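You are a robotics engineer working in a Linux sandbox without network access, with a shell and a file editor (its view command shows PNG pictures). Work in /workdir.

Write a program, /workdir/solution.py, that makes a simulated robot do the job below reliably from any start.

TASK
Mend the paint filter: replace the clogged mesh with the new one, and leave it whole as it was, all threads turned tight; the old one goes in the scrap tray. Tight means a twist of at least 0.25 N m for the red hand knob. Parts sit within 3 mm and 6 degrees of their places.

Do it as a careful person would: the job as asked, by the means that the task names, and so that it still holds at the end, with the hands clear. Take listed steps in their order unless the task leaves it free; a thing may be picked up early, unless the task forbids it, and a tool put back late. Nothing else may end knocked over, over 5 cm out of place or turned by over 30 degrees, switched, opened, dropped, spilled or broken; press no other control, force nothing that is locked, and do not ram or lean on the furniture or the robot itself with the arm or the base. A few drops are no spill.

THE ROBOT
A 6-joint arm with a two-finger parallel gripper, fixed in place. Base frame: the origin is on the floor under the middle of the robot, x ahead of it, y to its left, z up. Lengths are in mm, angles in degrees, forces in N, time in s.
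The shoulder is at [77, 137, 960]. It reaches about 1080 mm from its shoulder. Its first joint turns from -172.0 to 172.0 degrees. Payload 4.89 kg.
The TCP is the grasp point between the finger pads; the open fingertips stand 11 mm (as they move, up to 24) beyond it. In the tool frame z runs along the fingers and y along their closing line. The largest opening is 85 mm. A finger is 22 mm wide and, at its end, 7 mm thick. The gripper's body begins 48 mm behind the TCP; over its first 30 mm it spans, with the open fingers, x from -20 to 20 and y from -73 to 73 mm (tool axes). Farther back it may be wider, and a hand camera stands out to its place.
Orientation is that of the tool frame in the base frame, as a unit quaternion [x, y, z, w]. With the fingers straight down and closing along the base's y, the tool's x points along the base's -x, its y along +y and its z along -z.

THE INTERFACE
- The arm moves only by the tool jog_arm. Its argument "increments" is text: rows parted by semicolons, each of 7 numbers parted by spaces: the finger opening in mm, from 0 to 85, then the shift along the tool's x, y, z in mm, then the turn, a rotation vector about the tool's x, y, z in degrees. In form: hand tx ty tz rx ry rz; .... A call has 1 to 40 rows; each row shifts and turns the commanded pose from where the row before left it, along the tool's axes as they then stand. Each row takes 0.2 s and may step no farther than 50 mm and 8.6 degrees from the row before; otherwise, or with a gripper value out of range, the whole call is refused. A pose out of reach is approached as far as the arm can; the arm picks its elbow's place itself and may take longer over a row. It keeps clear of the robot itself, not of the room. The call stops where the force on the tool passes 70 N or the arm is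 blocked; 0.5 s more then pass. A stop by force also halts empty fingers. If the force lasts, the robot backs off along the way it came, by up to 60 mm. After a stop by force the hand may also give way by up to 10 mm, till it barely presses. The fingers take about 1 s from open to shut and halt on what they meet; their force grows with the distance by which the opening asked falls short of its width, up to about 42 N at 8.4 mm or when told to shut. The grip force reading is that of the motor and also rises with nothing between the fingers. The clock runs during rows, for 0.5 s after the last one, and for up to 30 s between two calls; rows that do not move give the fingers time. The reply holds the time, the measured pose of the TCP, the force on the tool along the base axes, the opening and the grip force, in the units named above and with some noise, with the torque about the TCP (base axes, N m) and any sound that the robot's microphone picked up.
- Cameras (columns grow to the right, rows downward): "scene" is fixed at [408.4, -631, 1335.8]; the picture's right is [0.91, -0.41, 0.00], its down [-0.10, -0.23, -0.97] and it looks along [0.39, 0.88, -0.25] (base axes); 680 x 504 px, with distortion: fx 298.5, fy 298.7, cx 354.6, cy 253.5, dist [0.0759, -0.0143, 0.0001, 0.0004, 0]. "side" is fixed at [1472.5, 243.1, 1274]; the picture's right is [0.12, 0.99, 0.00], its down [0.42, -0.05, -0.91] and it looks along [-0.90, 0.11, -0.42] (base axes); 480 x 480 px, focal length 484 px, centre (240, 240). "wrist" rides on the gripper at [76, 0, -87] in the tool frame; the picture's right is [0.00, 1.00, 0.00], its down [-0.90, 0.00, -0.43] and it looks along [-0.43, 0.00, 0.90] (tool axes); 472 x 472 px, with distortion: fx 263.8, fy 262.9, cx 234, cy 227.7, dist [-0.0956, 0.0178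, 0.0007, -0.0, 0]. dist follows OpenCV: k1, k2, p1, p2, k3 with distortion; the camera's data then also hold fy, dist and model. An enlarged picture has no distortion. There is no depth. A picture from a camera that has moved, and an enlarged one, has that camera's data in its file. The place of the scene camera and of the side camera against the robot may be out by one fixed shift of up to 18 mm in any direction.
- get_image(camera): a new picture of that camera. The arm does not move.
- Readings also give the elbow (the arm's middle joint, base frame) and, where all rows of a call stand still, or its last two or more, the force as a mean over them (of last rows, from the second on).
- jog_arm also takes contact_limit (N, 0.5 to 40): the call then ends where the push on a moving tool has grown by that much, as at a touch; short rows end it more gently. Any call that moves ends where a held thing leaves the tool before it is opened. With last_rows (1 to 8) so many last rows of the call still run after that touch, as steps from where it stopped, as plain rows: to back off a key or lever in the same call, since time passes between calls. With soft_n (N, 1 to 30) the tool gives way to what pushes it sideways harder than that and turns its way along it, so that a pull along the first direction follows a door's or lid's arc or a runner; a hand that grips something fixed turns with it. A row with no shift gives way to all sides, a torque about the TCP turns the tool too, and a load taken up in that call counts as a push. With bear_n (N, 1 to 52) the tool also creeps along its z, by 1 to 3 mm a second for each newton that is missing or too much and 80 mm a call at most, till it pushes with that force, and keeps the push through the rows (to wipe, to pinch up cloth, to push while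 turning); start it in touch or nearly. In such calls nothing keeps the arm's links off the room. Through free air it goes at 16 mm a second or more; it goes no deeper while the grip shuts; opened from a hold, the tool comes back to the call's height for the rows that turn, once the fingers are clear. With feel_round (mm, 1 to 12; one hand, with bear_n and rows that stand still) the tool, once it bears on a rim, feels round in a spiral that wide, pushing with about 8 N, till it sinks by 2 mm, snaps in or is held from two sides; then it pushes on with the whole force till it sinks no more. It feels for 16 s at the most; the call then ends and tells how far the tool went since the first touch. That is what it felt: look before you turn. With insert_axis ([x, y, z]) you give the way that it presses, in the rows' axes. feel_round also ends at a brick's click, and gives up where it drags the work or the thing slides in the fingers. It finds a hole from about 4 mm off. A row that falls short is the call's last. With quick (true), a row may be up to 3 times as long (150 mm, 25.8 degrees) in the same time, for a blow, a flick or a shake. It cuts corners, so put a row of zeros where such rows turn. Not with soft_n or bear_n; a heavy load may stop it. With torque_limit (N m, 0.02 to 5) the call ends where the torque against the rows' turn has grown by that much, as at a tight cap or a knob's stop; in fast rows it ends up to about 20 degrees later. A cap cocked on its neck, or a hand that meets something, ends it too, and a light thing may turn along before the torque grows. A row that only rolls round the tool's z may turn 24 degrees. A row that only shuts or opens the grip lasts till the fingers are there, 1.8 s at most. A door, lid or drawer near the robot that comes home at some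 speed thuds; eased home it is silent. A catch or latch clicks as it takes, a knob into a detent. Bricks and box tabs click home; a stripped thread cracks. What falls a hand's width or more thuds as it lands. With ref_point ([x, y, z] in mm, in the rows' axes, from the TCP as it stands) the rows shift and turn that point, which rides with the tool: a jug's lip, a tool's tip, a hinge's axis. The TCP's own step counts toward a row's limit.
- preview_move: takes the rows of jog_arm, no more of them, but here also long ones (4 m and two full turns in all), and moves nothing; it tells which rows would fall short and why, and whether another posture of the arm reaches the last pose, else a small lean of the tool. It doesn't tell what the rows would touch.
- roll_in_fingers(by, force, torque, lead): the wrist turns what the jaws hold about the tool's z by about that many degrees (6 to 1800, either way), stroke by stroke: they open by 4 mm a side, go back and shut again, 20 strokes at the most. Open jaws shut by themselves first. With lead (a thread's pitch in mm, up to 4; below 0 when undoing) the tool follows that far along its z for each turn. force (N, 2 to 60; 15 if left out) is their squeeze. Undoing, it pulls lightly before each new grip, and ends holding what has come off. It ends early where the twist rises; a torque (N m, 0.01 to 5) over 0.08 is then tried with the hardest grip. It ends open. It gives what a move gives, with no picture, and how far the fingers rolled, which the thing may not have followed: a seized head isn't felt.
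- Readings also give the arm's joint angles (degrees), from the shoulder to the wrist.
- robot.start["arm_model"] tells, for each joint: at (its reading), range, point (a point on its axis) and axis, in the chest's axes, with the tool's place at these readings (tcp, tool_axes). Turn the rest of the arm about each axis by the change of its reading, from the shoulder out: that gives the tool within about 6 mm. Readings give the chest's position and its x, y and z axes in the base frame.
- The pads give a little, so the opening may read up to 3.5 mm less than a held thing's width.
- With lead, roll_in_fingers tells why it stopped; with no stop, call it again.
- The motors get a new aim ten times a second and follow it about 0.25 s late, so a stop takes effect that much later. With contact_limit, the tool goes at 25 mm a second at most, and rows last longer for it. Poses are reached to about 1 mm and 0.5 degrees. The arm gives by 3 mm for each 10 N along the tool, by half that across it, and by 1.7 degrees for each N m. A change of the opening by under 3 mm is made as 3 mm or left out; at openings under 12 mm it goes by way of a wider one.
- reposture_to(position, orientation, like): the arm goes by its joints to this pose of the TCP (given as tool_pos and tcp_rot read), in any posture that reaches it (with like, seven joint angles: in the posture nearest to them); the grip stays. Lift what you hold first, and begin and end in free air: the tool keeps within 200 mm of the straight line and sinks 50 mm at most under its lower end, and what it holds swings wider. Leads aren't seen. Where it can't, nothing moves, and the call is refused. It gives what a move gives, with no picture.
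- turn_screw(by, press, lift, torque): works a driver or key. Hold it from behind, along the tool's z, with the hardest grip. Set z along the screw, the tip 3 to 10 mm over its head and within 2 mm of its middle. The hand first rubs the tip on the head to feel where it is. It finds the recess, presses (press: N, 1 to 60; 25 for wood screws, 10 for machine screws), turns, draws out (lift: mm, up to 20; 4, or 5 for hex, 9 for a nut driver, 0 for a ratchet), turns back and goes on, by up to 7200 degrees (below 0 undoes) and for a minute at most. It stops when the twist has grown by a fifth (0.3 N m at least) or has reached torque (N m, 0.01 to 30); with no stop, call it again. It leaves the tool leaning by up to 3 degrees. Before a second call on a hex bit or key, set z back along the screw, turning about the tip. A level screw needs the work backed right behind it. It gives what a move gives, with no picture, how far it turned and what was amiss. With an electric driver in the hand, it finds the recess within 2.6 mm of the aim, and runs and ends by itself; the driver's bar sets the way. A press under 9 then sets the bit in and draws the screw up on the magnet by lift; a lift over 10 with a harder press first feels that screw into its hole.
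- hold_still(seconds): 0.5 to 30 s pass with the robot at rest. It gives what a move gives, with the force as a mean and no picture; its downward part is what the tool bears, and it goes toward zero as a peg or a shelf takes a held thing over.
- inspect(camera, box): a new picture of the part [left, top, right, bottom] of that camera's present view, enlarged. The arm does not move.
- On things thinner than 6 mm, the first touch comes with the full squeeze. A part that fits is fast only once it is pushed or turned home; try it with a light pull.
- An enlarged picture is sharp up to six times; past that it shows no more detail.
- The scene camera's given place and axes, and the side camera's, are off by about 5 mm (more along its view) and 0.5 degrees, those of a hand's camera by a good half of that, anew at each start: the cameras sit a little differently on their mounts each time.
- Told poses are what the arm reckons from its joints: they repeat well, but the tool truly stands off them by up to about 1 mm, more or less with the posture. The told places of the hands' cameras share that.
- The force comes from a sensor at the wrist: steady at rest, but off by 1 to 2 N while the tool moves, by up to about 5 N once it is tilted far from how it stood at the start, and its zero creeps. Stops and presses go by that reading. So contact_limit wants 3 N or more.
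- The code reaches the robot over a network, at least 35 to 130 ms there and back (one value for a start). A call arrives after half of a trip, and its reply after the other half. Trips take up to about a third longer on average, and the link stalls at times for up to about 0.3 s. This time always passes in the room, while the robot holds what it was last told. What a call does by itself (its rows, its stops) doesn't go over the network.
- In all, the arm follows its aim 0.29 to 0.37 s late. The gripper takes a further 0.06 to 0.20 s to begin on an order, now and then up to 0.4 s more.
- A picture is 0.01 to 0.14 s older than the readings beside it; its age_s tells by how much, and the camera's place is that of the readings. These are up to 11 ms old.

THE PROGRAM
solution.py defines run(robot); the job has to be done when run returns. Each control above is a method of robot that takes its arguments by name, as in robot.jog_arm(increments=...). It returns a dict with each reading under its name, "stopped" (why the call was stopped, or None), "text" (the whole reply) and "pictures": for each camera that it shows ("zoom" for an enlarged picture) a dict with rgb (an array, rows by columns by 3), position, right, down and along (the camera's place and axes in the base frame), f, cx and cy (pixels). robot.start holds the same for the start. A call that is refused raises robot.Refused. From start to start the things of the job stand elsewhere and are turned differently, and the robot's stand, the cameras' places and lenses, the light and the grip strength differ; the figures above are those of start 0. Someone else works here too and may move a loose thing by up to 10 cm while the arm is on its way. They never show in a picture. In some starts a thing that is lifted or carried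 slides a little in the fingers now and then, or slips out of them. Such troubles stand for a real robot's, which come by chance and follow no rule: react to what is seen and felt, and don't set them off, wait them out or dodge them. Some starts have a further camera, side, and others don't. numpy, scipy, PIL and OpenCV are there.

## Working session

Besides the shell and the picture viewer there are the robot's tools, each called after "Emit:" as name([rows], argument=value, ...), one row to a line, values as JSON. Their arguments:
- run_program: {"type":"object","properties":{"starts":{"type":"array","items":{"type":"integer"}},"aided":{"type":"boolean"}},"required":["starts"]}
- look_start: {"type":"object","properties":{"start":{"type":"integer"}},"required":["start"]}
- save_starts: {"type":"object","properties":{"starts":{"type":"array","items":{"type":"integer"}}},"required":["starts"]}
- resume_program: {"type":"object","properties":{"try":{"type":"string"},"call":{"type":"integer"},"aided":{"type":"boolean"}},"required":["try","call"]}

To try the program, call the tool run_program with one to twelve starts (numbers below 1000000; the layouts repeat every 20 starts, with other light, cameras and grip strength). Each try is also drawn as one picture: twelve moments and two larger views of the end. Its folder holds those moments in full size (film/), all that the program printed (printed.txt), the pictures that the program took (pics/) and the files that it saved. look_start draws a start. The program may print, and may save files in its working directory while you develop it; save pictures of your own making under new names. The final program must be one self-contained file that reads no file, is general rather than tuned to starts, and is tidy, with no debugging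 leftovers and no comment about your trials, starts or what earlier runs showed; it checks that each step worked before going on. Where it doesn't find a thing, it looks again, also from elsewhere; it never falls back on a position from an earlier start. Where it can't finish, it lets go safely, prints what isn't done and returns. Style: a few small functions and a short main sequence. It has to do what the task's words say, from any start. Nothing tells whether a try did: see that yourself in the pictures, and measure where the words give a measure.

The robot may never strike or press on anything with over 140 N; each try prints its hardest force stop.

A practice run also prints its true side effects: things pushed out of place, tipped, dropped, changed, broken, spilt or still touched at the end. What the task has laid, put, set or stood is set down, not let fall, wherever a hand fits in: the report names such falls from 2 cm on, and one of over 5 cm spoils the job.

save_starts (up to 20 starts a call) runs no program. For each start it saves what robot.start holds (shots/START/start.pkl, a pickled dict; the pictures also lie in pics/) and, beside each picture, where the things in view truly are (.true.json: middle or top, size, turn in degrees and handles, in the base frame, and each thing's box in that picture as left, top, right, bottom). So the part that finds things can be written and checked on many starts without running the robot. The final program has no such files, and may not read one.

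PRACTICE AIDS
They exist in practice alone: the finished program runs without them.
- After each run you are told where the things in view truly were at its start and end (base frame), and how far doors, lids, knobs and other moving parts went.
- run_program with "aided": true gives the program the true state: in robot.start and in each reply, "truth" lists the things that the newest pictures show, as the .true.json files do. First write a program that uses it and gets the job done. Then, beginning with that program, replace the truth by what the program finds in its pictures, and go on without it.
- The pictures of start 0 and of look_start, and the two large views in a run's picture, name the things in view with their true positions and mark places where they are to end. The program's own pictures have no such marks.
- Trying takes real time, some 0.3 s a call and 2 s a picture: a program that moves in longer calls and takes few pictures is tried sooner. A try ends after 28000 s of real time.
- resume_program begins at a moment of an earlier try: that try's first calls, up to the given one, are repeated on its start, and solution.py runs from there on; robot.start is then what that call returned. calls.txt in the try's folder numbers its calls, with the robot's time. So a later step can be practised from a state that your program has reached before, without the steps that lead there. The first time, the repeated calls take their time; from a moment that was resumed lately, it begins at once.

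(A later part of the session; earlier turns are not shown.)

```bash
cd /workdir && sed -n 1,420p src/core.py
```

```text
"""Mend the paint filter: take its stack apart, swap the mesh and build it up again.

Lengths are in mm and angles in degrees. A pose is a 4 x 4 matrix in the base frame. The pose
of a part lies in the middle of its top face, with z up along its bore.
"""
from contextlib import suppress
from dataclasses import dataclass, replace
from itertools import takewhile
from operator import itemgetter
from typing import Callable

import cv2
import numpy as np
from numpy.linalg import inv, norm
from scipy.ndimage import binary_erosion, binary_opening, distance_transform_edt
from scipy.optimize import least_squares
from scipy.spatial.transform import Rotation


# ---------------------------------------------------------------- the things of the job

@dataclass(frozen=True, eq=False)
class Part:
    name: str
    radius: float
    height: float
    colour: Callable = None            # test on its top's tint, less the table's
    face: tuple = ()                   # radius and depth of each circle seen from above
    bands: tuple = ()                  # depth of each circle round its side
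    half: tuple = ()                   # half its length and breadth, if it is a rectangle
    period: float = 0                  # turn after which it looks the same; 0 if it is round
    width: float = 0                   # between the pads
    pinch: float = 0                   # depth under its top at which the pads take it
    seat: float = 0                    # height of its top over the table, on the rod
    topples: tuple = (90,)             # tilts at which it may come to rest after a fall

    @property
    def opening(self):
        return 2 * self.radius + 12


KNOB = Part('red knob', 20.5, 24, lambda red, yellow, light: red > .25,
            face=((4.3, 0),), period=60, width=36, pinch=9, seat=142, topples=(90, 48))
COLLAR = Part('brass collar', 13.5, 12, lambda red, yellow, light: abs(red) < .2 and yellow > -.14,
              face=((13.5, 0), (6, 0), (4.5, 1.5)), bands=(12,), width=27, pinch=3, seat=118)
HOUSING = Part('housing', 24, 74, lambda red, yellow, light: -.25 < red < 0 and yellow < 0,
               face=((23.8, 0), (4.5, 0)), bands=(74,), width=48, pinch=19, seat=106)
RING = Part('pressure ring', 14, 16, lambda red, yellow, light: -.25 < red < -.05 and light > 0,
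            face=((14, 0), (6.5, 0), (4.5, 2)), bands=(16,), width=28, pinch=7, seat=98)
NEW_MESH = Part('new mesh', 15, 50, lambda red, yellow, light: yellow < -.23,
                face=((15, 1), (14, 0), (7.5, 0), (4.5, 3)), bands=(9, 49), width=30, pinch=8, seat=82)
OLD_MESH = replace(NEW_MESH, name='clogged mesh')
TRAY = Part('scrap tray', 83, 30, lambda red, yellow, light: red > -.08 and light < -.2,
            half=(63.5, 53.5), period=180, width=170)
PLATE = Part('base plate', 86, 6, half=(75, 42), period=180)

BASE_BLOCKS = ((32, 29), 32), ((63, 10), 30)    # on the plate: half sizes and height
ROD_TIP, TRAY_FLOOR, KNOB_HEAD = 135, 4, 15
THREAD_PITCH, THREAD_TRAVEL = 1.25, 7.3
TIGHT = .5                             # N m, with a good margin over what the job asks
FINGERTIP, PINCH_POINT = 24, 17.5      # along the tool's z
UPPER_ARM, FOREARM = 425, 390
FULL_REACH, FULL_ROLL, FULL_LEAN = 800, 170, 28
ASLANT = 50                            # pitch of the hold that rights a fallen part
TRIES = 8
UP = np.array([0., 0., 1.])
first = itemgetter(0)


class Mishap(Exception):
    """A move went wrong; looking again and trying anew may mend it."""


class Impasse(Exception):
    """The job cannot go on."""


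# ---------------------------------------------------------------- geometry

def frame(position=(0, 0, 0), turn=(0, 0, 0)):
    pose = np.eye(4)
    pose[:3, :3] = Rotation.from_rotvec(np.radians(turn)).as_matrix()
    pose[:3, 3] = position
    return pose


def turn_of(pose):
    return np.degrees(Rotation.from_matrix(pose[:3, :3]).as_rotvec())


def bearing_of(vector):
    return np.degrees(np.arctan2(vector[1], vector[0]))


def yaw_of(pose):
    return bearing_of(pose[:, 0])


def tilt_of(pose):
    return np.degrees(np.arccos(np.clip(pose[2, 2], -1, 1)))


def apply(pose, points):
    return points @ pose[:3, :3].T + pose[:3, 3]


def nudged(pose, shift=(0, 0, 0), turn=(0, 0, 0)):
    """The pose shifted, and turned about its own origin, along the base's axes."""
    moved = frame(turn=turn) @ pose
    moved[:3, 3] = pose[:3, 3] + shift
    return moved


def apart(a, b):
    """Level distance between two poses."""
    return norm(a[:2, 3] - b[:2, 3])


def unit(angle):
    angle = np.radians(angle)
    return np.stack([np.cos(angle), np.sin(angle), 0 * angle], -1)


def grid(*axes):
    return np.stack(np.meshgrid(*axes, indexing='ij'), -1).astype(float)


def pointing_down(position, yaw):
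    """Tool pose with the fingers down and the camera looking towards that yaw."""
    return frame(position, yaw * UP) @ frame(turn=(0, 180, 0))


def hand_points(opening):
    """Points that fill the fingers, their links, the gripper's body and the camera."""
    boxes = [(-11, 11, opening / 2 + 8, 12, FINGERTIP), (-11, 11, opening / 2 + 13, -15, 0),
             (-20, 20, opening / 2 + 33, -45, -15), (-20, 20, 72, -95, -45),
             (-38, 38, 38, -190, -95), (-54, 98, 16, -118, -82)]

    def span(low, high):
        return np.linspace(low, high, int((high - low) / 12) + 2)
    return np.concatenate([grid(span(x0, x1), span(-y, y), span(z0, z1)).reshape(-1, 3)
                           for x0, x1, y, z0, z1 in boxes])


# ---------------------------------------------------------------- the parts' edges

def circle(radius, depth=0, count=64):
    angles = np.arange(count) * 360 / count
    return radius * unit(angles) - depth * UP, unit(angles + 90)


def knob_rim():
    """A round body with six bevelled lobes."""
    body, lobe = (np.linspace(-a, a, 8) for a in (14, 65))
    edges = []
    for yaw in range(0, 360, 60):
        edges.append((17 * unit(yaw + 30 + body), unit(yaw + 120 + body)))
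        edges.append((16.5 * unit(yaw) + 4 * unit(yaw + lobe) - UP, unit(yaw + 90 + lobe)))
    return edges


def box_rim(half):
    edges = []
    for side in range(4):
        out, along = unit(90 * side), unit(90 * side + 90)
        spread = np.linspace(-1, 1, 24)[:, None] * (half[1 - side % 2] - 10)
        edges.append((half[side % 2] * out + spread * along, np.tile(along, (24, 1))))
    return edges


def side_band(part, depth, eye):
    """The arc of a circle round the part's side that faces the eye, all in the part's frame."""
    points, tangents = circle(part.radius, depth)
    facing = ((eye - points) * np.cross(tangents, UP)).sum(1) > .08 * norm(eye)
    return points[facing], tangents[facing]


def outline(part, eye=None):
    """Points and tangents of the top face's edges, and of the side's as far as the eye sees."""
    edges = [circle(radius, depth, 64 if radius > 10 else 32) for radius, depth in part.face]
    edges += knob_rim() if part is KNOB else box_rim(part.half) if part.half else []
    if eye is not None:
        edges += [side_band(part, depth, eye) for depth in part.bands]
    return [np.concatenate(column) for column in zip(*edges)]


# ---------------------------------------------------------------- pictures

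class View:
    """A picture of the wrist camera; mount is the camera's offset from its told place."""

    def __init__(self, picture, mount):
        self.rgb = cv2.GaussianBlur(np.asarray(picture['rgb'], np.float32), (0, 0), 1)
        self.told = frame(picture['position'])
        self.told[:3, :3] = np.transpose([picture[axis] for axis in ('right', 'down', 'along')])
        self.pose = self.told @ frame(mount[:3], mount[3:])
        self.eye = self.pose[:3, 3]
        self.focal = np.array([picture['f'], picture.get('fy') or picture['f']])
        self.centre = np.array([picture['cx'], picture['cy']])
        self.dist = np.zeros(2) if picture.get('dist') is None else picture['dist']

    def project(self, points):
        local = (points - self.eye) @ self.pose[:3, :3]
        flat = np.clip(local[..., :2] / np.maximum(local[..., 2:], 1), -2, 2)
        r2 = (flat ** 2).sum(-1, keepdims=True)
        return flat * (1 + self.dist[0] * r2 + self.dist[1] * r2 ** 2) * self.focal + self.centre

    def ray(self, pixel):
        """The ray through a pixel, of unit depth."""
        flat = (pixel - self.centre) / self.focal
        return self.pose[:3, :3] @ np.r_[flat / (1 + self.dist[0] * flat @ flat), 1]

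    def colours(self, points):
        return sample(self.rgb, self.project(points))


def sample(image, pixels):
    values = cv2.remap(image, np.float32(pixels).reshape(-1, pixels.shape[-2], 2), None,
                       cv2.INTER_LINEAR, borderMode=cv2.BORDER_REPLICATE)
    return values.reshape(pixels.shape[:-1] + image.shape[2:])


def tint(rgb):
    """Redness, yellowness and lightness, as logarithms."""
    red, green, blue = np.moveaxis(np.log(rgb + 4), -1, 0)
    return np.stack([red - green, green - blue, (red + green + blue) / 3], -1)


def has_colour(view, part, pose, wood):
    top = circle(min(.75 * part.radius, .4 * part.radius + 7))[0]
    return part.colour(*tint(np.median(view.colours(apply(pose, top)), 0)) - wood)


def bare_wood(view, wood):
    """Mask of the large patches that have the table's tint."""
    alike = (abs(tint(view.rgb) - wood) < (.075, .1, .45)).all(-1)
    alike = cv2.morphologyEx(np.uint8(alike), cv2.MORPH_OPEN, np.ones((5, 5)))
    _, labels, stats, _ = cv2.connectedComponentsWithStats(alike)
    mask = np.float32(alike & (stats[labels, cv2.CC_STAT_AREA] > 1500))
    mask[[0, -1]] = mask[:, [0, -1]] = 0
    return mask


def red_blobs(view):
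    """Poses that a knob would have to make the round red patches of a picture, largest first."""
    tints = tint(view.rgb)
    red = np.uint8(KNOB.colour(*np.moveaxis(tints - np.median(tints, (0, 1)), -1, 0)))
    _, _, stats, centres = cv2.connectedComponentsWithStats(red)
    return [frame(view.eye + view.ray(centre) * view.focal[0] * 19 / np.sqrt(area / np.pi))
            for (_, _, w, h, area), centre in sorted(zip(stats[1:], centres[1:]),
                                                     key=lambda blob: -blob[0][4])
            if area > 120 and area > .4 * max(w, h) ** 2]


def grain(view, plane, count, step):
    """Which way and how clearly the picture's edges run, on a square of cells in a plane."""
    across = np.arange(-count, count + 1) * step
    image = view.colours(apply(plane, grid(across, across, [0])[:, :, 0]))
    gx, gy = (cv2.Sobel(image, -1, *order, scale=1 / 8) for order in ((0, 1), (1, 0)))
    xx, yy, xy = (gx * gx).sum(2), (gy * gy).sum(2), (gx * gy).sum(2)
    tensor = cv2.GaussianBlur(np.dstack([xx - yy, 2 * xy, xx + yy]), (0, 0), .8)
    around = cv2.GaussianBlur(xx + yy, (0, 0), 3)[..., None]
    return tensor[..., :2] / (tensor[..., 2:] + around + 3)


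def likeness(field, part, yaw, step):
    """For each cell, how well the grain runs along the edges of a top face centred there."""
    points, tangents = outline(part)
    level = points[:, 2] >= -1
    points, tangents = (apply(frame(turn=yaw * UP), a[level]) for a in (points, tangents))
    size = int(part.radius / step) + 1
    kernel = np.zeros((2 * size + 1, 2 * size + 1, 2), np.float32)
    tx, ty, _ = tangents.T
    np.add.at(kernel, tuple(np.rint(points[:, :2] / step).astype(int).T + size),
              np.c_[ty * ty - tx * tx, -2 * tx * ty] / len(points))
    return sum(cv2.filter2D(field[..., k], -1, kernel[..., k], borderType=cv2.BORDER_CONSTANT)
               for k in range(2))


def best_places(views, part, plane, reach, step, most=1):
    """Scores and poses of the best matches of the part's top face in a plane."""
    rim, count = int(part.radius / step) + 1, int(reach / step)
    field = np.mean([grain(view, plane, count + rim, step) for view in views], 0)
    yaws = np.arange(-part.period / 2, part.period / 2, 150 / part.radius) if part.period else [0]
    scores = np.array([likeness(field, part, yaw, step)[rim:-rim, rim:-rim] for yaw in yaws])
    places = []
    for _ in range(most):
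        k, i, j = np.unravel_index(scores.argmax(), scores.shape)
        offset = frame(((i - count) * step, (j - count) * step, 0), yaws[k] * UP)
        places.append((scores[k, i, j], plane @ offset))
        scores[:, max(i - rim, 0):i + rim, max(j - rim, 0):j + rim] = -1
    return places


def nearest_edges(view, points, tangents, reach):
    """Where the picture has an edge across each point, within so many pixels."""
    at = view.project(points)
    along = view.project(points + .1 * tangents) - at
    along /= norm(along, axis=1, keepdims=True) + 1e-9
    across = along[:, ::-1] * (1, -1)
    steps = np.arange(-reach - 2, reach + 3)
    lines = at[:, None] + steps[:, None] * across[:, None]
    profile = np.mean([sample(view.rgb, lines + k * along[:, None]) for k in (-2, 0, 2)], 0)
    slope = norm(profile[:, 2:] - profile[:, :-2], axis=2)
    before, peak, after = slope[:, :-2], slope[:, 1:-1], slope[:, 2:]
    merit = (peak >= before) * (peak > after) * (peak > 3) * np.sqrt(peak)
    best = np.arange(len(at)), (merit * np.exp(-(steps[2:-2] / reach) ** 2)).argmax(1)
    bend = np.minimum(before + after - 2 * peak, -1e-6)
    shift = steps[2:-2][best[1]] + ((before - after) / (2 * bend))[best]
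    return at + shift[:, None] * across, across, merit[best] > 0


def refine(view, part, pose):
    """Draw the part's outline onto the picture's edges; gives how well it meets them, and where."""
    slack = np.array([10, 10, 10, 5, 5, 10 if part.period else .01])
    for reach in (10, 7, 5, 4, 4):
        points, tangents = outline(part, apply(inv(pose), view.eye))
        off_pads = abs(points @ pose[:3, :3].T @ view.pose[:3, 0]) < part.width / 2 - .8
        points, tangents = points[off_pads], tangents[off_pads] @ pose[:3, :3].T
        edges, across, found = nearest_edges(view, apply(pose, points), tangents, reach)

        def changed(change):
            return pose @ frame(*np.split(change * slack, 2))

        def gaps(change):
            seen = view.project(apply(changed(change), points))
            return np.where(found, ((seen - edges) * across).sum(1), 99)
        change = least_squares(lambda c: np.r_[gaps(c), 2 * c], np.zeros(6), loss='cauchy',
                               f_scale=reach / 5, max_nfev=12).x
        share, pose = np.mean(np.exp(-(gaps(change) / 1.2) ** 2)), changed(change)
    return share, pose


def best_fit(view, part, guesses, depth, reach):
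    """Of the poses near some guesses, the one that suits a picture best: share, score and pose."""
    places = []
    for guess in guesses:
        sight = guess[:3, 3] - view.eye
        count = int(np.ceil(depth / (.025 * norm(sight))))
        for k in range(-count, count + 1):
            plane = nudged(guess, .025 * k * sight)
            places += best_places([view], part, plane, reach, part.radius * reach / 400)
    places.sort(key=first, reverse=True)
    share, pose = max((refine(view, part, rough) for _, rough in places[:3]), key=first)
    return share, places[0][0], pose


def measure(view, part, guess, depth=10):
    """The part's pose near a guess, or None if the picture does not show it there."""
    share, score, pose = best_fit(view, part, [guess], depth, 10)
    return pose if share > (.5 if score > .22 else .75) else None


class Camera:
    def __init__(self, arm):
        self.arm, self.mount = arm, np.zeros(6)
        self.lens = self.wide()
        self.lens_at = arm.pose

    def wide(self):
        return View(self.arm.robot.get_image(camera='wrist')['pictures']['wrist'], self.mount)

    def zoom(self, part, pose):
        """An enlarged picture of the place where the part is expected."""
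        middle = apply(self.lens_at @ inv(self.arm.pose) @ pose, -part.height / 2 * UP)
        span = np.hypot(part.radius, part.height / 2) + 14
        size = np.array(self.lens.rgb.shape[1::-1])
        half = np.clip(self.lens.focal * span / norm(middle - self.lens.eye), 30, size / 2)
        centre = np.clip(self.lens.project(middle), half, size - half)
        box = [int(edge) for edge in np.r_[centre - half, centre + half]]
        return View(self.arm.robot.inspect(camera='wrist', box=box)['pictures']['zoom'], self.mount)

    def examine(self, part, guess, depth=10):
        return measure(self.zoom(part, guess), part, guess, depth)

    def calibrate(self, sightings, height):
        """Find the mount from sightings of one point of known height; gives that point."""
        def misfit(x):
            seen = [apply(view.told @ frame(x[2:5], x[5:]) @ inv(view.pose), point)
                    for view, point in sightings]
            return np.r_[np.ravel(seen - np.r_[x[:2], height]) / .25, x[2:5] / 4, x[5:] / .3]
        solved = least_squares(misfit, np.r_[sightings[0][1][:2], np.zeros(6)]).x
        self.mount = solved[2:]
        return np.r_[solved[:2], height]


# ---------------------------------------------------------------- the arm

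class Arm:
    """Moves the tool by poses. The aim is the commanded pose that the rows build on."""

    def __init__(self, robot):
        self.robot, self.opening = robot, 85
        self.shoulder = np.add(robot.start['chest position'], (60, 0, 0))
        self.read(robot.start)
        self.aim = self.pose

    def read(self, reply):
        self.pose = frame(reply['tool_pos'])
        self.pose[:3, :3] = Rotation.from_quat(reply['tcp_rot']).as_matrix()
        self.twist = reply['wrist_torque'][2]
        self.width, self.stopped = reply['gripper_width'], reply['stopped']

    def heading(self, point):
        """Yaw of the arm's plane when its wrist is over a point."""
        x, y, _ = point - self.shoulder
        return np.degrees(np.arctan2(y, x) - np.arcsin(133 / max(np.hypot(x, y), 133)))

    def wrist(self, pose):
        """Centres of the three wrist joints, from the tool inwards."""
        last = apply(pose, -242 * UP)
        across = unit(self.heading(last) + 90)
        out = np.cross(pose[:3, 2], across)
        middle = last - 100 * out / norm(out)
        return np.array([last, middle, middle - 133 * across])

    def underside(self, pose):
        """Points round the undersides of the wrist joints and of the forearm's lower half."""
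        wrist = self.wrist(pose)
        back = self.shoulder - wrist[2]
```

```bash
cd /workdir && sed -n 420,800p src/core.py
```

```text
        back = self.shoulder - wrist[2]
        span = norm(back)
        rise = np.arccos(min(1, (FOREARM ** 2 + span ** 2 - UPPER_ARM ** 2) / (2 * FOREARM * span)))
        forearm = apply(frame(turn=np.degrees(rise) * unit(bearing_of(back) - 90)), back / span)
        centres = np.r_[wrist, wrist[2] + np.outer((70, 140, 210), forearm)]
        return (centres[:, None] + np.r_[circle(45, 30, 6)[0], [-55 * UP]]).reshape(-1, 3)

    def roll(self, pose):
        """Angle of the last joint."""
        x, y, _ = apply(inv(pose), self.wrist(pose)[1])
        return np.degrees(np.arctan2(-y, x))

    def within_reach(self, pose):
        return norm(self.wrist(pose)[2] - self.shoulder) < FULL_REACH

    def leaned(self, pose, angle, pivot=None):
        """The pose with the fingers leaning away from the robot, turned about the TCP or a pivot."""
        pivot = pose[:3, 3] if pivot is None else pivot
        return frame(pivot, angle * unit(self.heading(pose[:3, 3]) - 90)) @ frame(-pivot) @ pose

    def rolled(self, pose, roll):
        return pose @ frame(turn=(roll - self.roll(pose)) * UP)

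    def eased(self, pose, pivot=None):
        """The pose leaned, drawn in and rolled just enough for the arm to reach it."""
        for _ in range(200):
            outward = unit(self.heading(pose[:3, 3]))
            if self.within_reach(pose):
                break
            if pose[:3, 2] @ outward < np.sin(np.radians(FULL_LEAN)):
                pose = self.leaned(pose, 3, pivot)
            else:
                pose = nudged(pose, -5 * outward)
        return self.rolled(pose, np.clip(self.roll(pose), -FULL_ROLL, FULL_ROLL))

    def path(self, start, end, step=40):
        """Poses on a straight line, rolling the way that the last joint allows."""
        rolls = self.roll(start), self.roll(end)
        swing = np.degrees(np.cross(start[:3, 2], end[:3, 2]))
        sweep = abs(self.heading(end[:3, 3]) - self.heading(start[:3, 3]))
        shift = end[:3, 3] - start[:3, 3]
        count = int(max(norm(shift) / step, (abs(np.diff(rolls)[0]) + 2 * norm(swing) + sweep) / 7))
        poses = []
        for share in np.arange(1, count + 1) / (count + 1):
            pose = nudged(start, share * shift)
            axis = (1 - share) * start[:3, 2] + share * end[:3, 2]
            pose[:3, 2] = axis / norm(axis)
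            side = np.cross(axis, np.cross(swing if norm(swing) > 1 else start[:3, 0], axis))
            pose[:3, 0] = side / norm(side)
            pose[:3, 1] = np.cross(pose[:3, 2], pose[:3, 0])
            poses.append(self.rolled(pose, np.interp(share, (0, 1), rolls)))
        return poses + [end] * 3

    def follow(self, poses, **limits):
        """Jog through poses; tells whether the arm got through without a stop."""
        for done in range(0, len(poses), 40):
            rows = []
            for pose in poses[done:done + 40]:
                step, self.aim = inv(self.aim) @ pose, pose
                rows.append(' '.join(f'{v:.3f}' for v in (self.opening, *step[:3, 3],
                                                          *turn_of(step))))
            self.read(self.robot.jog_arm(increments='; '.join(rows), **limits))
            lag = inv(self.aim) @ self.pose
            lost = self.stopped or 'bear_n' in limits or norm(np.r_[lag[:3, 3], turn_of(lag)]) > 4
            trust = 1 if lost else .2 if len(poses) > 1 and not self.holds() else 0
            self.aim = self.aim @ frame(trust * lag[:3, 3], trust * turn_of(lag))
            if lost and (self.stopped or done + 40 < len(poses)):
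                return False
        return True

    def move(self, goal, step=40, **limits):
        return self.follow(self.path(self.aim, goal, step), **limits)

    def rise(self, height, step=40, **limits):
        return self.move(nudged(self.aim, height * UP), step, **limits)

    def spin(self, angle, step=23, lead=0, **limits):
        """Roll about the tool's z, following a thread of that lead."""
        angles = np.linspace(0, angle, int(abs(angle) / step) + 2)[1:]
        poses = [self.aim @ frame(lead * a / 360 * UP, a * UP) for a in angles]
        return self.follow(poses + poses[-1:] * 2, **limits)

    def set_fingers(self, opening):
        self.opening = opening
        self.follow([self.aim])

    def holds(self):
        return self.width > self.opening + 4


# ---------------------------------------------------------------- the bench

class Bench:
    """The free space over the table, and where the parts stand."""
    CELL = 5

    def __init__(self, knob):
        self.table = knob[2, 3] - KNOB.seat
        self.rod = nudged(knob, -KNOB.seat * UP)
        self.poses = {part: self.seat(part) for part in (KNOB, COLLAR, HOUSING, RING, OLD_MESH)}
        across = np.arange(-420, 421, self.CELL)
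        self.cells = grid(across, across, np.arange(3, 250, self.CELL)) + self.rod[:3, 3]
        self.solid = self.cells[..., 2] < self.table + 200
        self.wood = self.plate = None

    def seat(self, part):
        return nudged(self.rod, part.seat * UP)

    def on_rod(self, part):
        return apart(self.poses[part], self.rod) < 6

    def has_toppled(self, part):
        return tilt_of(self.poses[part]) > 25

    def is_upturned(self, part):
        """A knob on its head shows the same rim as one that stands, but lower."""
        return (part is KNOB and not self.has_toppled(part)
                and self.poses[part][2, 3] < self.table + KNOB.height - 1.5)

    def stands(self, part):
        return not (self.has_toppled(part) or self.is_upturned(part))

    def learn(self, views):
        """Take the table's tint, and the way the filter's base is turned, from pictures."""
        around = apply(self.rod, np.array([circle(r)[0] for r in range(90, 160, 10)]))
        self.wood = np.median([tint(view.colours(around)) for view in views], (0, 1, 2))
        self.plate = best_places(views, PLATE, nudged(self.rod, PLATE.height * UP), 2, 2)[0][1]
        self.solid[self.near(self.rod, PLATE.radius), 7:] = False
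        self.solid[self.inside(self.plate, np.add(PLATE.half, 8))] = False

    def carve(self, views):
        """Space is free wherever a picture sees bare table through it."""
        if self.wood is None:
            self.learn(views)
        self.solid &= self.hidden(self.cells, views)

    def hidden(self, points, views):
        return np.all([sample(bare_wood(view, self.wood), view.project(points)) < .9
                       for view in views], 0)

    def new_lumps(self, part, views, centre):
        """Where something of the part's size hides the table unaccountably, nearest first."""
        fresh = binary_erosion(self.heights(None) == self.table) & self.near(centre, 260)
        fresh = binary_opening(fresh & self.hidden(self.cells[:, :, 2], views), np.ones((2, 2)))
        count, labels = cv2.connectedComponents(np.uint8(fresh))
        size = 2 * part.radius * part.height / self.CELL ** 2
        lumps = (self.cells[labels == k, 0] for k in range(1, count))
        return sorted((lump.mean(0) for lump in lumps if .3 * size < len(lump) < 4 * size),
                      key=lambda spot: apart(frame(spot), centre))

    def near(self, pose, radius):
        return norm(self.cells[:, :, 0, :2] - pose[:2, 3], axis=2) < radius

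    def inside(self, pose, half):
        return (abs(apply(inv(pose), self.cells[:, :, 0])[..., :2]) < half).all(2)

    def footprint(self, part, margin):
        if part.half:
            return self.inside(self.poses[part], np.add(part.half, margin))
        return self.near(self.poses[part], part.radius + margin)

    def note(self, part, pose):
        """From now on the part counts by its own shape, not as an unknown lump."""
        if part is TRAY:
            pose = frame(np.r_[pose[:2, 3], self.table + TRAY.height], yaw_of(pose) * UP)
        self.poses[part] = pose
        if not self.on_rod(part):
            self.solid[self.footprint(part, 8)] = False

    def heights(self, without, rod=True):
        heights = np.where(self.solid, self.cells[..., 2], self.table).max(2)
        shapes = [(self.footprint(part, 2), pose[2, 3]) for part, pose in self.poses.items()
                  if part not in (without, TRAY) and (rod or not self.on_rod(part))]
        shapes += [(self.near(self.rod, 6), self.table + ROD_TIP)] * rod
        if self.plate is not None:
            shapes += [(self.inside(self.plate, half), self.table + top)
                       for half, top in ((PLATE.half, PLATE.height), *BASE_BLOCKS)]
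        if TRAY in self.poses:
            inner = self.footprint(TRAY, -8)
            shapes += [(self.footprint(TRAY, 2) & ~inner, self.table + TRAY.height),
                       (inner, self.table + TRAY_FLOOR)]
        for footprint, top in shapes:
            heights[footprint] = np.maximum(heights[footprint], top)
        return heights

    def clearance(self, without, rod=True):
        """A function that tells how far points are from all that stands on the table."""
        free = self.cells[..., 2] > self.heights(without, rod)[..., None]
        distance = distance_transform_edt(free) * self.CELL

        def lookup(points):
            index = np.rint((points - self.cells[0, 0, 0]) / self.CELL).astype(int)
            return distance[tuple(np.clip(index, 0, np.array(distance.shape) - 1).T)]
        return lookup

    def free_spots(self, part):
        """Poses for the part on roomy places close to the filter, each with its merit."""
        room = distance_transform_edt(self.heights(part) == self.table) * self.CELL
        room *= self.near(self.rod, 200)
        spots, room = self.cells[::3, ::3, 0].reshape(-1, 3), room[::3, ::3].ravel()
        merit = np.minimum(room, 65) - .1 * norm(spots - self.rod[:3, 3], axis=1)
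        return [(frame(np.r_[spots[k, :2], self.table + part.height], yaw * UP), merit[k])
                for k in np.argsort(-merit)[:40] if room[k] > part.radius + 10
                for yaw in range(0, 360, 30)]


# ---------------------------------------------------------------- the work

class Job:
    def __init__(self, robot):
        self.arm = Arm(robot)
        self.camera = Camera(self.arm)
        self.bench = None
        self.held = self.in_hand = None    # the part in the fingers, and its pose in the tool frame
        self.twist_held = 0                # what the knob has stood

    # -------- finding things

    def hover(self, point, height, turn=0):
        """Hold the hand over a point, with no regard to what stands on the table."""
        pose = pointing_down(point + height * UP, self.arm.heading(point) + turn)
        self.check(self.arm.move(self.arm.eased(pose, point)))

    def find_knob(self):
        """Scan the table from high up until a red patch looks like the knob from two places."""
        arm, camera = self.arm, self.camera
        level = arm.shoulder[2] + 220
        arm.move(arm.eased(nudged(arm.aim, (level - arm.aim[2, 3]) * UP)))
        for bearing, radius in grid((30, 55, 5, -20, 80), (680, 520)).reshape(-1, 2):
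            self.hover(arm.shoulder + radius * unit(bearing), level - arm.shoulder[2], 15)
            fits = (camera.examine(KNOB, blob, depth=100) for blob in red_blobs(camera.wide())[:4])
            knob = next((fit for fit in fits if fit is not None and fit[2, 2] > .98), None)
            if knob is not None and arm.within_reach(pointing_down(knob[:3, 3], 0)):
                self.hover(knob[:3, 3], level - knob[2, 3])
                knob = camera.examine(KNOB, knob, depth=20)
                if knob is not None:
                    return knob
        raise Impasse('the filter is not in sight')

    def feel_height(self, top):
        """Touch a top face with shut fingers; gives its height."""
        arm = self.arm
        arm.set_fingers(0)
        arm.move(nudged(arm.aim, top + (FINGERTIP + 12) * UP - arm.aim[:3, 3]), 4, contact_limit=4)
        if not arm.stopped and arm.rise(-24, .7, contact_limit=3):
            raise Impasse('the knob is not felt where it is seen')
        height = arm.pose[2, 3] - FINGERTIP
        arm.rise(60)
        arm.set_fingers(85)
        return height

    def place_filter(self):
        """Look at the knob from several sides and touch it: that places filter and camera."""
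        knob, sightings = self.find_knob(), []
        for turn, height in ((0, 170), (0, 110), (-130, 110), (-130, 55), (130, 55), (0, 55)):
            self.hover(knob[:3, 3], height, turn)
            view = self.camera.zoom(KNOB, knob)
            seen = measure(view, KNOB, knob, depth=20)
            if seen is not None:
                knob = seen
                sightings.append((view, seen[:3, 3]))
        if len(sightings) < 5:
            raise Impasse('the knob cannot be made out from nearby')
        height = self.feel_height(np.mean([point for _, point in sightings[-3:]], 0))
        self.bench = Bench(frame(self.camera.calibrate(sightings, height), yaw_of(knob) * UP))

    def all_round(self, point):
        """Eight yaws for the hand over a point, in an order that the wrist can follow."""
        sense = -1 if self.arm.roll(self.arm.aim) < 0 else 1
        return self.arm.heading(point) + sense * np.linspace(-157, 157, 8)

    def survey(self, centre):
        """Picture the table from all round a place, and map its free space."""
        above, views = np.r_[centre[:2], self.bench.table + 360], []
        for k, yaw in enumerate(self.all_round(above)):
            self.fly(self.arm.eased(pointing_down(above - (150, 30)[k % 2] * unit(yaw), yaw)))
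            views.append(self.camera.wide())
        self.bench.carve(views)
        return views

    def stoop(self, point, yaw):
        """Bring the camera down to look at a point from the side."""
        self.approach(self.arm.eased(pointing_down(point + 65 * UP - 90 * unit(yaw), yaw), point))

    def look_at(self, part, guess):
        """Examine a place where the part's top face would be; tells whether it is there."""
        arm, point = self.arm, guess[:3, 3]
        if tilt_of(guess) > 25:
            self.stoop(point, bearing_of(-guess[:, 2]))
        else:
            yaw = yaw_of(arm.aim) + 180
            spot = point + (30 + 2 * part.radius) * UP + (part.radius - 14) * unit(yaw)
            self.fly(arm.eased(pointing_down(spot, yaw), point))
        pose = self.camera.examine(part, guess)
        if pose is not None:
            self.bench.note(part, pose)
        return pose is not None

    def look_round(self, part, spot):
        """Seek, from all sides, the top face of a part that may be lying at a spot."""
        middle, fits = np.r_[spot[:2], self.bench.table + part.radius], []
        top = frame(part.height / 2 * UP)
        for yaw in self.all_round(middle):
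            self.stoop(middle, yaw)
            view = self.camera.zoom(part, frame(middle) @ top)
            guesses = [frame(middle, tilt * unit(bearing_of(view.eye - middle) + turn)) @ top
                       for tilt in part.topples for turn in range(70, 111, 10)]
            fits.append(best_fit(view, part, guesses, 12, 16))
        share, _, pose = max(fits, key=first)
        return share > .5 and self.look_at(part, pose)

    def pick_out(self, part, views):
        """Try the likeliest places that a survey shows for a part standing on the table."""
        bench = self.bench
        plane = nudged(bench.rod, part.height * UP)
        others = [pose for other, pose in bench.poses.items()
                  if other not in (part, TRAY) and not bench.on_rod(other)]
        guesses = [guess for score, guess in
                   best_places(views, part, plane, 380, max(1, part.radius / 35), most=12)
                   if score > .1 and all(apart(guess, pose) > 15 for pose in others)
                   and sum(has_colour(view, part, guess, bench.wood) for view in views) >= 3]
        return any(self.look_at(part, guess) for guess in guesses[:3])

    def spot_paint(self, views):
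        """Tells whether the clogged mesh lies in the tray, where its paint shows bright."""
        bench = self.bench
        cells = bench.cells[bench.footprint(TRAY, -5), 4]
        red, _, light = np.median([tint(view.colours(cells)) - bench.wood for view in views], 0).T
        paint = cells[(red > .1) & (light > -.3)]
        if len(paint) > 12:
            bench.note(OLD_MESH, frame(paint.mean(0), (0, 90, 0)) @ frame(OLD_MESH.height / 2 * UP))
        return len(paint) > 12

    def search(self, part):
        """Look for a part on the rod, round where it last was, and then farther afield."""
        bench = self.bench
        last = bench.poses.pop(part, bench.rod)
        if apart(last, bench.rod) < 30 and part.seat and self.look_at(part, bench.seat(part)):
            return
        for centre in [last] + [nudged(bench.rod, 200 * unit(yaw)) for yaw in (0, 120, 240)]:
            views = self.survey(centre[:3, 3])
            if self.pick_out(part, views) or part is OLD_MESH and self.spot_paint(views):
                return
            spots = bench.new_lumps(part, views, centre)[:3] + [last[:3, 3]] * (centre is last)
            if part.seat and any(self.look_round(part, spot) for spot in spots):
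                return
        raise Impasse(f'the {part.name} is not to be found on the table')

    def locate(self, part):
        if not (part in self.bench.poses and self.look_at(part, self.bench.poses[part])):
            self.search(part)

    def prepare(self):
        self.place_filter()
        views = self.survey(self.bench.rod[:3, 3])
        for part in (TRAY, NEW_MESH):
            if not self.pick_out(part, views):
                self.search(part)

    # -------- moving about

    def room_test(self):
        """A function that tells whether the arm, with what it holds, has room at a tool pose."""
        arm, clearance = self.arm, self.bench.clearance(self.held)
        shape = hand_points(max(arm.opening, arm.width))
        if self.held:
            shape = np.r_[shape, apply(self.in_hand, circle(self.held.radius, self.held.height)[0])]
        return lambda tool: clearance(np.r_[apply(tool, shape), arm.underside(tool)]).min() >= 20

    def check(self, went_through=True):
        if self.held and not self.arm.holds():
            raise Mishap(f'the {self.held.name} slipped out of the fingers')
        if not went_through:
            raise Mishap(f'the arm did not get through ({self.arm.stopped or "it fell short"})')

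    def fly(self, goal):
        """Go to a place over the goal, as low as there is room all the way."""
        arm, has_room = self.arm, self.room_test()
        for level in max(arm.aim[2, 3], goal[2, 3]) + np.arange(0, 300, 10):
            start, end = (arm.eased(nudged(p, (level - p[2, 3]) * UP)) for p in (arm.aim, goal))
            way = arm.path(start, end)
```

```bash
cd /workdir && sed -n 800,1140p src/core.py; cat src/debug.py src/exp_drop.py
```

```text
            way = arm.path(start, end)
            if all(map(has_room, [start] + way)):
                break
        self.check(arm.follow(arm.path(arm.aim, start) + way))

    def approach(self, goal):
        """Fly over the goal, and come down as far as there is room."""
        self.fly(goal)
        way = takewhile(self.room_test(), self.arm.path(self.arm.aim, goal, 25))
        self.check(self.arm.follow(list(way)))

    def travel(self, goal):
        self.approach(goal)
        self.check(self.arm.move(goal, 5, contact_limit=6))

    def roomiest(self, part, options, rod=True):
        """Of (tool pose, merit) options, the best that the arm reaches, and the hand's gaps there."""
        arm, clearance = self.arm, self.bench.clearance(part, rod)
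        shape, rated = hand_points(part.opening), []
        for tool, merit in options:
            if (abs(arm.roll(tool)) < FULL_ROLL and arm.within_reach(nudged(tool, 45 * UP))
                    and clearance(arm.underside(tool)).min() > 15):
                gaps = clearance(apply(tool, shape))
                merit += min(gaps.min(), 30) - 3 * np.sum(gaps == 0) - .3 * np.sum(gaps < 8)
                rated.append((merit - .01 * abs(arm.roll(tool)), tool, gaps))
        if not rated:
            raise Impasse(f'the place for the {part.name} is out of reach')
        return max(rated, key=first)[1:]

    # -------- picking up

    def grasp(self, part, pose, yaw=0, pitch=0):
        """Tool pose that pinches the part, the fingertips staying above its foot and the table."""
        def lifted(tool, floor):
            tips = apply(tool, np.array([(-11, 0, FINGERTIP), (11, 0, FINGERTIP)]))
            return nudged(tool, max(0, floor + 2 - tips[:, 2].min()) * UP)
        tool = pointing_down(-part.pinch * UP, yaw) @ frame(turn=(0, pitch, 0))
        return lifted(pose @ lifted(tool @ frame(-PINCH_POINT * UP), -part.height), self.bench.table)

    def ways_to_take(self, part):
        """Tool poses for a part, each with its merit.

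        A fallen part is best taken aslant, so that a quarter turn of the hand rights it.
        """
        arm, bench, pose = self.arm, self.bench, self.bench.poses[part]
        if bench.has_toppled(part):
            ways = []
            for pitch in tilt_of(pose) - np.array([90 - ASLANT, 20, 0]):
                tool = self.grasp(part, pose, bearing_of(pose[2]), pitch)
                roll = np.clip(arm.roll(tool), 1 - FULL_ROLL, FULL_ROLL - 1)
                ways.append((arm.rolled(tool, roll), 25 * (pitch < ASLANT + 8) - .1 * pitch))
            return ways
        pitches = ([0] if bench.on_rod(part) else [ASLANT] if bench.is_upturned(part)
                   else range(-36, 37, 12))
        return [(self.grasp(part, pose, yaw, pitch), -.4 * abs(pitch))
                for pitch in pitches for yaw in np.arange(0, 360, part.period or 15)]

    def plan_grasp(self, part):
        return self.roomiest(part, self.ways_to_take(part), rod=not self.bench.on_rod(part))

    def sight(self, part):
        """Measure a part where the hand is; tells how it has moved from where it was thought."""
        before = self.bench.poses[part]
        pose = self.camera.examine(part, before)
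        if pose is None:
            raise Mishap(f'the {part.name} is not where it was')
        self.bench.note(part, pose)
        return pose @ inv(before)

    def reach_for(self, part):
        """Bring the open fingers round a part, checking on the way that it is still there."""
        arm, bench = self.arm, self.bench
        tool, gaps = self.plan_grasp(part)
        if gaps.min() < 15 and not bench.on_rod(part):
            self.survey(bench.poses[part][:3, 3])
            tool, gaps = self.plan_grasp(part)
        if np.sum(gaps == 0) > 12:
            raise Impasse(f'the hand has no room at the {part.name}')
        arm.set_fingers(part.opening)
        self.travel(nudged(tool, (part.pinch + 25) * UP))
        tool = self.sight(part) @ tool
        self.check(arm.move(nudged(tool, (part.pinch + 15) * UP), 5, contact_limit=5))
        self.check(arm.move(tool, 5, contact_limit=5))
        if apart(self.sight(part) @ tool, tool) > 3:
            raise Mishap(f'the {part.name} moved away from the fingers')

    def close_on(self, part):
        self.arm.set_fingers(part.width - 12)
        if not part.width - 4 < self.arm.width < 2 * part.radius + 4:
            raise Mishap(f'the fingers did not close on the {part.name}')

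    def measure_hold(self):
        """See how the part sits in the fingers, since it may have slid."""
        self.check()
        pose = self.camera.examine(self.held, self.arm.pose @ self.in_hand)
        if pose is None:
            raise Mishap(f'the {self.held.name} cannot be made out in the fingers')
        self.in_hand = inv(self.arm.pose) @ pose

    def pick(self, part):
        arm, bench = self.arm, self.bench
        self.reach_for(part)
        if part is KNOB and bench.on_rod(part):
            self.unscrew()
        else:
            self.close_on(part)
        self.held, self.in_hand = part, inv(arm.pose) @ bench.poses[part]
        foot = bench.poses[part][2, 3] - part.height - bench.table
        self.check(arm.rise(ROD_TIP + 12 - foot if bench.on_rod(part) else 25, 5, contact_limit=25))
        self.measure_hold()

    # -------- putting down

    def release(self):
        part = self.held
        self.bench.poses[part] = self.arm.pose @ self.in_hand
        self.held = None
        self.arm.set_fingers(part.opening)

    def carry_to(self, target, above):
        """Bring the held part over a target; gives the tool pose that would put it there."""
        self.travel(nudged(target, above * UP) @ inv(self.in_hand))
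        self.measure_hold()
        return target @ inv(self.in_hand)

    def best_place(self, places, hold, rod=True):
        """Of (pose, merit) places for the held part, the best for a hand that has this hold."""
        options = [(place @ inv(hold), merit) for place, merit in places]
        return self.roomiest(self.held, options, rod)[0] @ hold

    def set_down(self, target):
        """Put the held part down by touch."""
        arm, tool = self.arm, self.carry_to(target, 25)
        if arm.move(nudged(tool, 5 * UP), 4, contact_limit=4):
            arm.rise(-9, 1, contact_limit=3)
        self.check()
        if not arm.stopped or arm.pose[2, 3] > tool[2, 3] + 8:
            raise Mishap(f'the {self.held.name} found no footing where it should')
        self.release()

    def lay_down(self):
        """Lay the held part on its side, where there is room to take it aslant."""
        part, bench = self.held, self.bench
        pose, uphill = bench.poses[part], bearing_of(-self.in_hand[2])
        lying = (frame((part.radius - part.height) * UP, (0, -90, 0))
                 @ frame(part.height / 2 * UP, -uphill * UP))
        places = [(spot @ lying, merit) for spot, merit in bench.free_spots(part)]
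        flip = frame(-KNOB_HEAD * UP, (180, 0, 0)) if bench.is_upturned(part) else frame()
        self.set_down(self.best_place(places, inv(self.grasp(part, pose, uphill, ASLANT)) @ pose))
        bench.poses[part] = bench.poses[part] @ flip

    def park(self):
        """Stand the held part on the table, or lay it there if that is all the hold allows."""
        if self.bench.is_upturned(self.held) or 180 - tilt_of(self.in_hand) > ASLANT + 12:
            self.lay_down()
        else:
            self.set_down(self.best_place(self.bench.free_spots(self.held), self.in_hand))

    def take_off(self, part):
        self.pick(part)
        self.park()

    def scrap(self, part):
        self.pick(part)
        self.locate(TRAY)
        floor = nudged(self.bench.poses[TRAY], (TRAY_FLOOR + part.height - TRAY.height) * UP)
        places = [(self.arm.leaned(frame(apply(floor, spot), yaw * UP), lean),
                   -.1 * norm(spot) - 2 * lean)
                  for spot in grid((-25, 0, 25), (-15, 0, 15), [0]).reshape(-1, 3)
                  for yaw in range(0, 360, 30) for lean in (0, 7, 14, 21)]
        self.set_down(self.best_place(places, self.in_hand))

    def slide_down(self, tool):
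        """Lower the held part along the rod, pressing on lightly; tells if it got to its seat."""
        arm = self.arm
        for _ in range(8):
            before = arm.pose[2, 3]
            arm.rise(tool[2, 3] - 3 - arm.aim[2, 3], 3, contact_limit=6)
            self.check()
            if arm.pose[2, 3] < tool[2, 3] + 1.5:
                return True
            if arm.pose[2, 3] > before - .5:
                break
        return False

    def fit(self, part):
        """Thread a part over the rod; if it catches, draw it off and aim a little aside."""
        arm, bench = self.arm, self.bench
        self.pick(part)
        seat = nudged(bench.seat(part), THREAD_TRAVEL * (part is KNOB) * UP)
        drop = bench.table + ROD_TIP + part.height - seat[2, 3]
        places = [(nudged(seat, turn=yaw * UP), 0) for yaw in np.arange(0, 360, part.period or 15)]
        target = self.best_place(places, self.in_hand, rod=False)
        for aside in [0 * UP] * 2 + [1.2 * unit(bearing) for bearing in (0, 180, 90, 270)]:
            tool = nudged(self.carry_to(target, drop + 15), aside)
            self.check(arm.move(nudged(tool, (drop + 3) * UP), 4, contact_limit=6))
            self.check(arm.move(nudged(arm.aim, (tool - arm.pose)[:3, 3] * (1, 1, 0))))
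            if self.slide_down(tool):
                return self.release()
            self.check(arm.rise(tool[2, 3] + drop + 15 - arm.aim[2, 3], 5, contact_limit=25))
        raise Mishap(f'the {part.name} does not go over the rod')

    def is_threaded(self):
        """Tells whether the rod reaches into the held part."""
        foot = self.arm.pose @ self.in_hand @ frame(-self.held.height * UP)
        return apart(foot, self.bench.rod) < 6 and foot[2, 3] < self.bench.table + ROD_TIP + 2

    def let_go(self):
        """Stand what is held on the table, or else lower it where it is, and draw the hand back."""
        arm = self.arm
        if self.held and arm.holds() and not self.is_threaded():
            with suppress(Mishap, Impasse):
                self.park()
        if self.held and arm.holds():
            arm.rise(self.bench.table - arm.aim[2, 3], 3, contact_limit=4)
        if self.held:
            self.release()
        elif arm.holds():
            arm.set_fingers(min(arm.width + 18, 85))
        arm.move(arm.eased(nudged(arm.aim, 45 * UP)), 10)

    # -------- the knob

    def regrip_knob(self, sense):
        """Swing the open hand back against a sense of turn and take the knob by its flats.

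        Gives the turn that the wrist has left in that sense.
        """
        arm, bench = self.arm, self.bench
        arm.set_fingers(KNOB.opening)
        self.sight(KNOB)
        seen = bench.poses[KNOB]
        knob = frame(np.r_[bench.rod[:2, 3], seen[2, 3]], yaw_of(seen) * UP)
        tools = [self.grasp(KNOB, knob, yaw) for yaw in range(0, 360, KNOB.period)]
        tool = min((t for t in tools if abs(arm.roll(t)) < FULL_ROLL),
                   key=lambda t: sense * arm.roll(t))
        arm.spin(arm.roll(tool) - arm.roll(arm.aim))
        self.check(arm.move(tool, 5))
        self.close_on(KNOB)
        return FULL_ROLL - sense * arm.roll(tool)

    def turn_knob(self, angle, step, **limits):
        arm, before = self.arm, self.arm.pose
        went_through = arm.spin(angle, step, THREAD_PITCH, **limits)
        self.bench.poses[KNOB] = arm.pose @ inv(before) @ self.bench.poses[KNOB]
        return went_through

    def unscrew(self):
        """Undo the knob stroke by stroke, until it follows a light pull."""
        arm = self.arm
        for _ in range(16):
            stroke = self.regrip_knob(-1)
            self.turn_knob(-12, 2)
            self.check(self.turn_knob(12 - stroke, 23))
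            if self.over_seat(KNOB) > THREAD_TRAVEL - 1.5:
                before = arm.pose[2, 3]
                arm.rise(5, 2)
                free = arm.pose[2, 3] > before + 1.5
                arm.rise(-5, 2)
                if free:
                    return
        raise Impasse('the knob does not come off')

    def run_down(self):
        """Screw the knob down until it begins to clamp the stack."""
        for _ in range(16):
            stroke = self.regrip_knob(1)
            gap = self.over_seat(KNOB)
            if not self.turn_knob(stroke, 23 if gap > 2.2 else 8, torque_limit=.12, bear_n=3):
                if gap < 2.2:
                    return
        raise Mishap('the knob does not run down its thread')

    def tighten(self, knob):
        """Run the knob down and turn it on in small steps until it stands the twist."""
        arm, twists = self.arm, [0] * 4
        if not self.bench.on_rod(knob):
            self.persist(knob, self.fit, self.is_seated)
        self.reach_for(knob)
        self.run_down()
        while self.twist_held < TIGHT:
            if len(twists) > 60:
                raise Mishap('the knob does not get tight')
            if arm.roll(arm.aim) > FULL_ROLL:
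                self.regrip_knob(1)
            self.turn_knob(1.9, 1)
            twists.append(arm.twist)
            self.twist_held = np.mean(twists[-4:])

    # -------- checking each step

    def over_seat(self, part):
        return self.bench.poses[part][2, 3] - self.bench.seat(part)[2, 3]

    def is_parked(self, part):
        return self.bench.stands(part) and not self.bench.on_rod(part)

    def is_scrapped(self, part):
        self.locate(TRAY)
        place = apply(inv(self.bench.poses[TRAY]) @ self.bench.poses[part], -part.height / 2 * UP)
        return (abs(place[:2]) < np.subtract(TRAY.half, 10)).all()

    def is_seated(self, part):
        return (self.bench.on_rod(part)
                and abs(self.over_seat(part) - THREAD_TRAVEL * (part is KNOB)) < 2.5)

    def is_tight(self, knob):
        return self.twist_held >= TIGHT and abs(self.over_seat(knob)) < 2

    def persist(self, part, action, succeeded):
        """Work on a part and look at it, until it is as it should be."""
        for _ in range(TRIES):
            try:
                (action if self.bench.stands(part) else self.take_off)(part)
            except Mishap as mishap:
                print(f'Looking again: {mishap}.')
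            self.let_go()
            self.locate(part)
            if succeeded(part):
                return
        raise Impasse(f'the {part.name} does not get to its place')


def run(robot):
    job = Job(robot)
    steps = [(f'take off the {part.name}', part, job.take_off, job.is_parked)
             for part in (KNOB, COLLAR, HOUSING, RING)]
    steps += [('scrap the clogged mesh', OLD_MESH, job.scrap, job.is_scrapped)]
    steps += [(f'fit the {part.name}', part, job.fit, job.is_seated)
              for part in (NEW_MESH, RING, HOUSING, COLLAR, KNOB)]
    steps += [('tighten the knob', KNOB, job.tighten, job.is_tight)]
    try:
        job.prepare()
        while steps:
            job.persist(*steps[0][1:])
            print('Done:', steps.pop(0)[0])
    except (Mishap, Impasse, robot.Refused) as trouble:
        print(f'Stopped, as {trouble}. Not done:', '; '.join(step[0] for step in steps))
    job.let_go()


# ======== development only
import sys, time, traceback
np.set_printoptions(precision=1, suppress=True, linewidth=200)
_log = open('log.txt', 'w')
_S = dict(calls=0, truth={}, last={})
def L(*a): print(*a, file=_log, flush=True)
def _who():
    names = [f.name for f in traceback.extract_stack() if f.name not in ('_who', 'wrapped', '<module>', 'follow', 'move', 'run', 'check', '<genexpr>', 'call')]
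    k = max([i for i, n in enumerate(names) if n in ('persist', 'prepare')] or [len(names) - 4])
    return '/'.join(names[k + 1:])
class _Robot:
    def __init__(s, r): s.r = r; s.start = r.start; s.Refused = r.Refused
    def __getattr__(s, n):
        def call(**k):
            _S['calls'] += 1
            r = getattr(s.r, n)(**k)
            for t in r.get('truth') or []: _S['truth'][t['name']] = t
            if 'tool_pos' in r:
                known = ('time_s', 'tool_pos', 'tcp_rot', 'ft_force', 'wrist_torque', 'gripper_width', 'gripper_force', 'joint angles', 'elbow', 'joints allow', 'chest', 'stopped in', 'mean force')
                extra = [l[:110] for l in r['text'].split('\n') if not l.startswith(known)]
                z = Rotation.from_quat(r['tcp_rot']).apply([0, 0, 1])
                L(_S['calls'], '%.0fs' % r['time_s'], _who(), np.array(r['tool_pos']), 'tilt %.1f' % np.degrees(np.arccos(min(1, -z[2]))), 'j6', r['joint angles'][6], 'F', np.array(r['ft_force']), 'T', r['wrist_torque'][2], 'w', r['gripper_width'], (r['stopped'] or '')[:60], extra or '')
            return r
        return call
def _wrap(owner, name, after):
    old = owner[name] if isinstance(owner, dict) else getattr(owner, name)
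    def wrapped(*a, **k):
        r = old(*a, **k); after(r, *a, **k); return r
    owner.__setitem__(name, wrapped) if isinstance(owner, dict) else setattr(owner, name, wrapped)
_l = _S['last']
_wrap(globals(), 'best_places', lambda r, *a, **k: _l.update(s=max(_l.get('s', -1), r[0][0])) if len(r) == 1 else L('   places', a[1].name, [(round(float(s), 2), p[:2, 3].round().tolist()) for s, p in r[:6]]))
_wrap(globals(), 'refine', lambda r, *a: _l.update(q=r[0], p=r[1]) if r[0] > _l.get('q', -1) else 0)
def _measured(r, view, part, guess, depth=10):
    p = _l['p']; key = {'red knob': 'red hand knob', 'brass collar': 'brass seal collar', 'housing': 'filter housing', 'pressure ring': 'white pressure ring'}.get(part.name, part.name)
    t = _S['truth'].get(key, {}); e = ''
    if 'centre' in t: e = 'err %s' % (apply(p, -part.height / 2 * UP) - t['centre'])
    L(_S['calls'], '   SEE', part.name, 'ok' if r is not None else 'NONE', p[:3, 3], 'off', p[:3, 3] - guess[:3, 3], 'tilt %.0f/%s az %.0f yaw %.0f' % (tilt_of(p), t.get('tilt'), bearing_of(p[:, 2]), yaw_of(p)), 'sc %.2f q %.2f' % (_l['s'], _l['q']), e); _l.clear()
_wrap(globals(), 'measure', _measured)
def _fitted(r, view, part, guesses, *a):
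    if len(guesses) > 1:
        L(_S['calls'], '   FIT', part.name, 'q %.2f sc %.2f' % r[:2], r[2][:3, 3], 'tilt %.0f az %.0f' % (tilt_of(r[2]), bearing_of(r[2][:, 2]))); _l.clear()
_wrap(globals(), 'best_fit', _fitted)
_wrap(Bench, 'new_lumps', lambda r, s, *a: L('   LUMPS', [x[:2].round().tolist() for x in r], 'truth', [(k, t.get('centre'), t.get('tilt')) for k, t in _S['truth'].items() if t.get('tilt')]))
_wrap(Camera, 'calibrate', lambda r, s, *a: L('   CAL', r, np.round(s.mount, 2).tolist()))
_wrap(Job, 'roomiest', lambda r, s, part, *a, **k: L('   PLAN', part.name, r[0][:3, 3], 'roll %.0f tilt %.0f gap %.0f' % (s.arm.roll(r[0]), np.degrees(np.arccos(min(1, -r[0][2, 2]))), r[1].min()), 'inside', np.sum(r[1] == 0)))
_wrap(Bench, 'learn', lambda r, s, *a: L('   PLATE', yaw_of(s.plate)))
_wrap(Job, 'measure_hold', lambda r, s: L('   HOLD', s.in_hand[:3, 3], 'axis', np.degrees(s.in_hand[:2, 2])))
def _map(r, job, *a):
    h = job.bench.heights(None) - job.bench.table
    im = cv2.applyColorMap(np.uint8(np.clip(h * 1.25, 0, 255)), cv2.COLORMAP_JET); im[h == 0] = 255
    cv2.imwrite('map%03d.png' % _S['calls'], cv2.resize(im.transpose(1, 0, 2)[::-1], None, fx=3, fy=3, interpolation=cv2.INTER_NEAREST))
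_wrap(Job, 'prepare', _map); _wrap(Job, 'survey', _map)
_run = run
def run(robot):
    global print
    import builtins
    def both(*a, **k):
        if 'file' not in k: builtins.print('##', *a, file=_log, flush=True)
        if 'file' in k or not str(a[0]).startswith('Done'): builtins.print(*a, **k)
    print = both
    _run(_Robot(robot))

_set_down = Job.set_down
_dropped = set()
def _clumsy(self, target):
    arm, part = self.arm, self.held
    rng = np.random.default_rng(int(abs(self.bench.rod[0, 3] * 1000)) + len(_dropped))
    if part in _dropped or part in (COLLAR, RING) or (part is KNOB and rng.random() < .5): return _set_down(self, target)
    _dropped.add(part)
    tool = self.carry_to(target, 45)
    top = tool @ self.in_hand
    away = bearing_of(top[:3, 3] - self.bench.rod[:3, 3])
    a = rng.uniform(44, 50) if part is not KNOB else rng.uniform(40, 50)
    b = rng.uniform(0, 360) if part is KNOB else away + rng.choice([90, -90]) + rng.uniform(-25, 25)
    arm.move(arm.eased(nudged(arm.aim, (rng.uniform(-20, 40) if part is KNOB else -30 if part is HOUSING else -15) * UP, a * unit(b))))
    if part is HOUSING: arm.move(arm.eased(nudged(arm.aim, -5 * UP, 12 * unit(b))), contact_limit=5)
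    self.release(); arm.robot.hold_still(seconds=3)
    raise Mishap('TEST DROP ' + part.name)
Job.set_down = _clumsy
```

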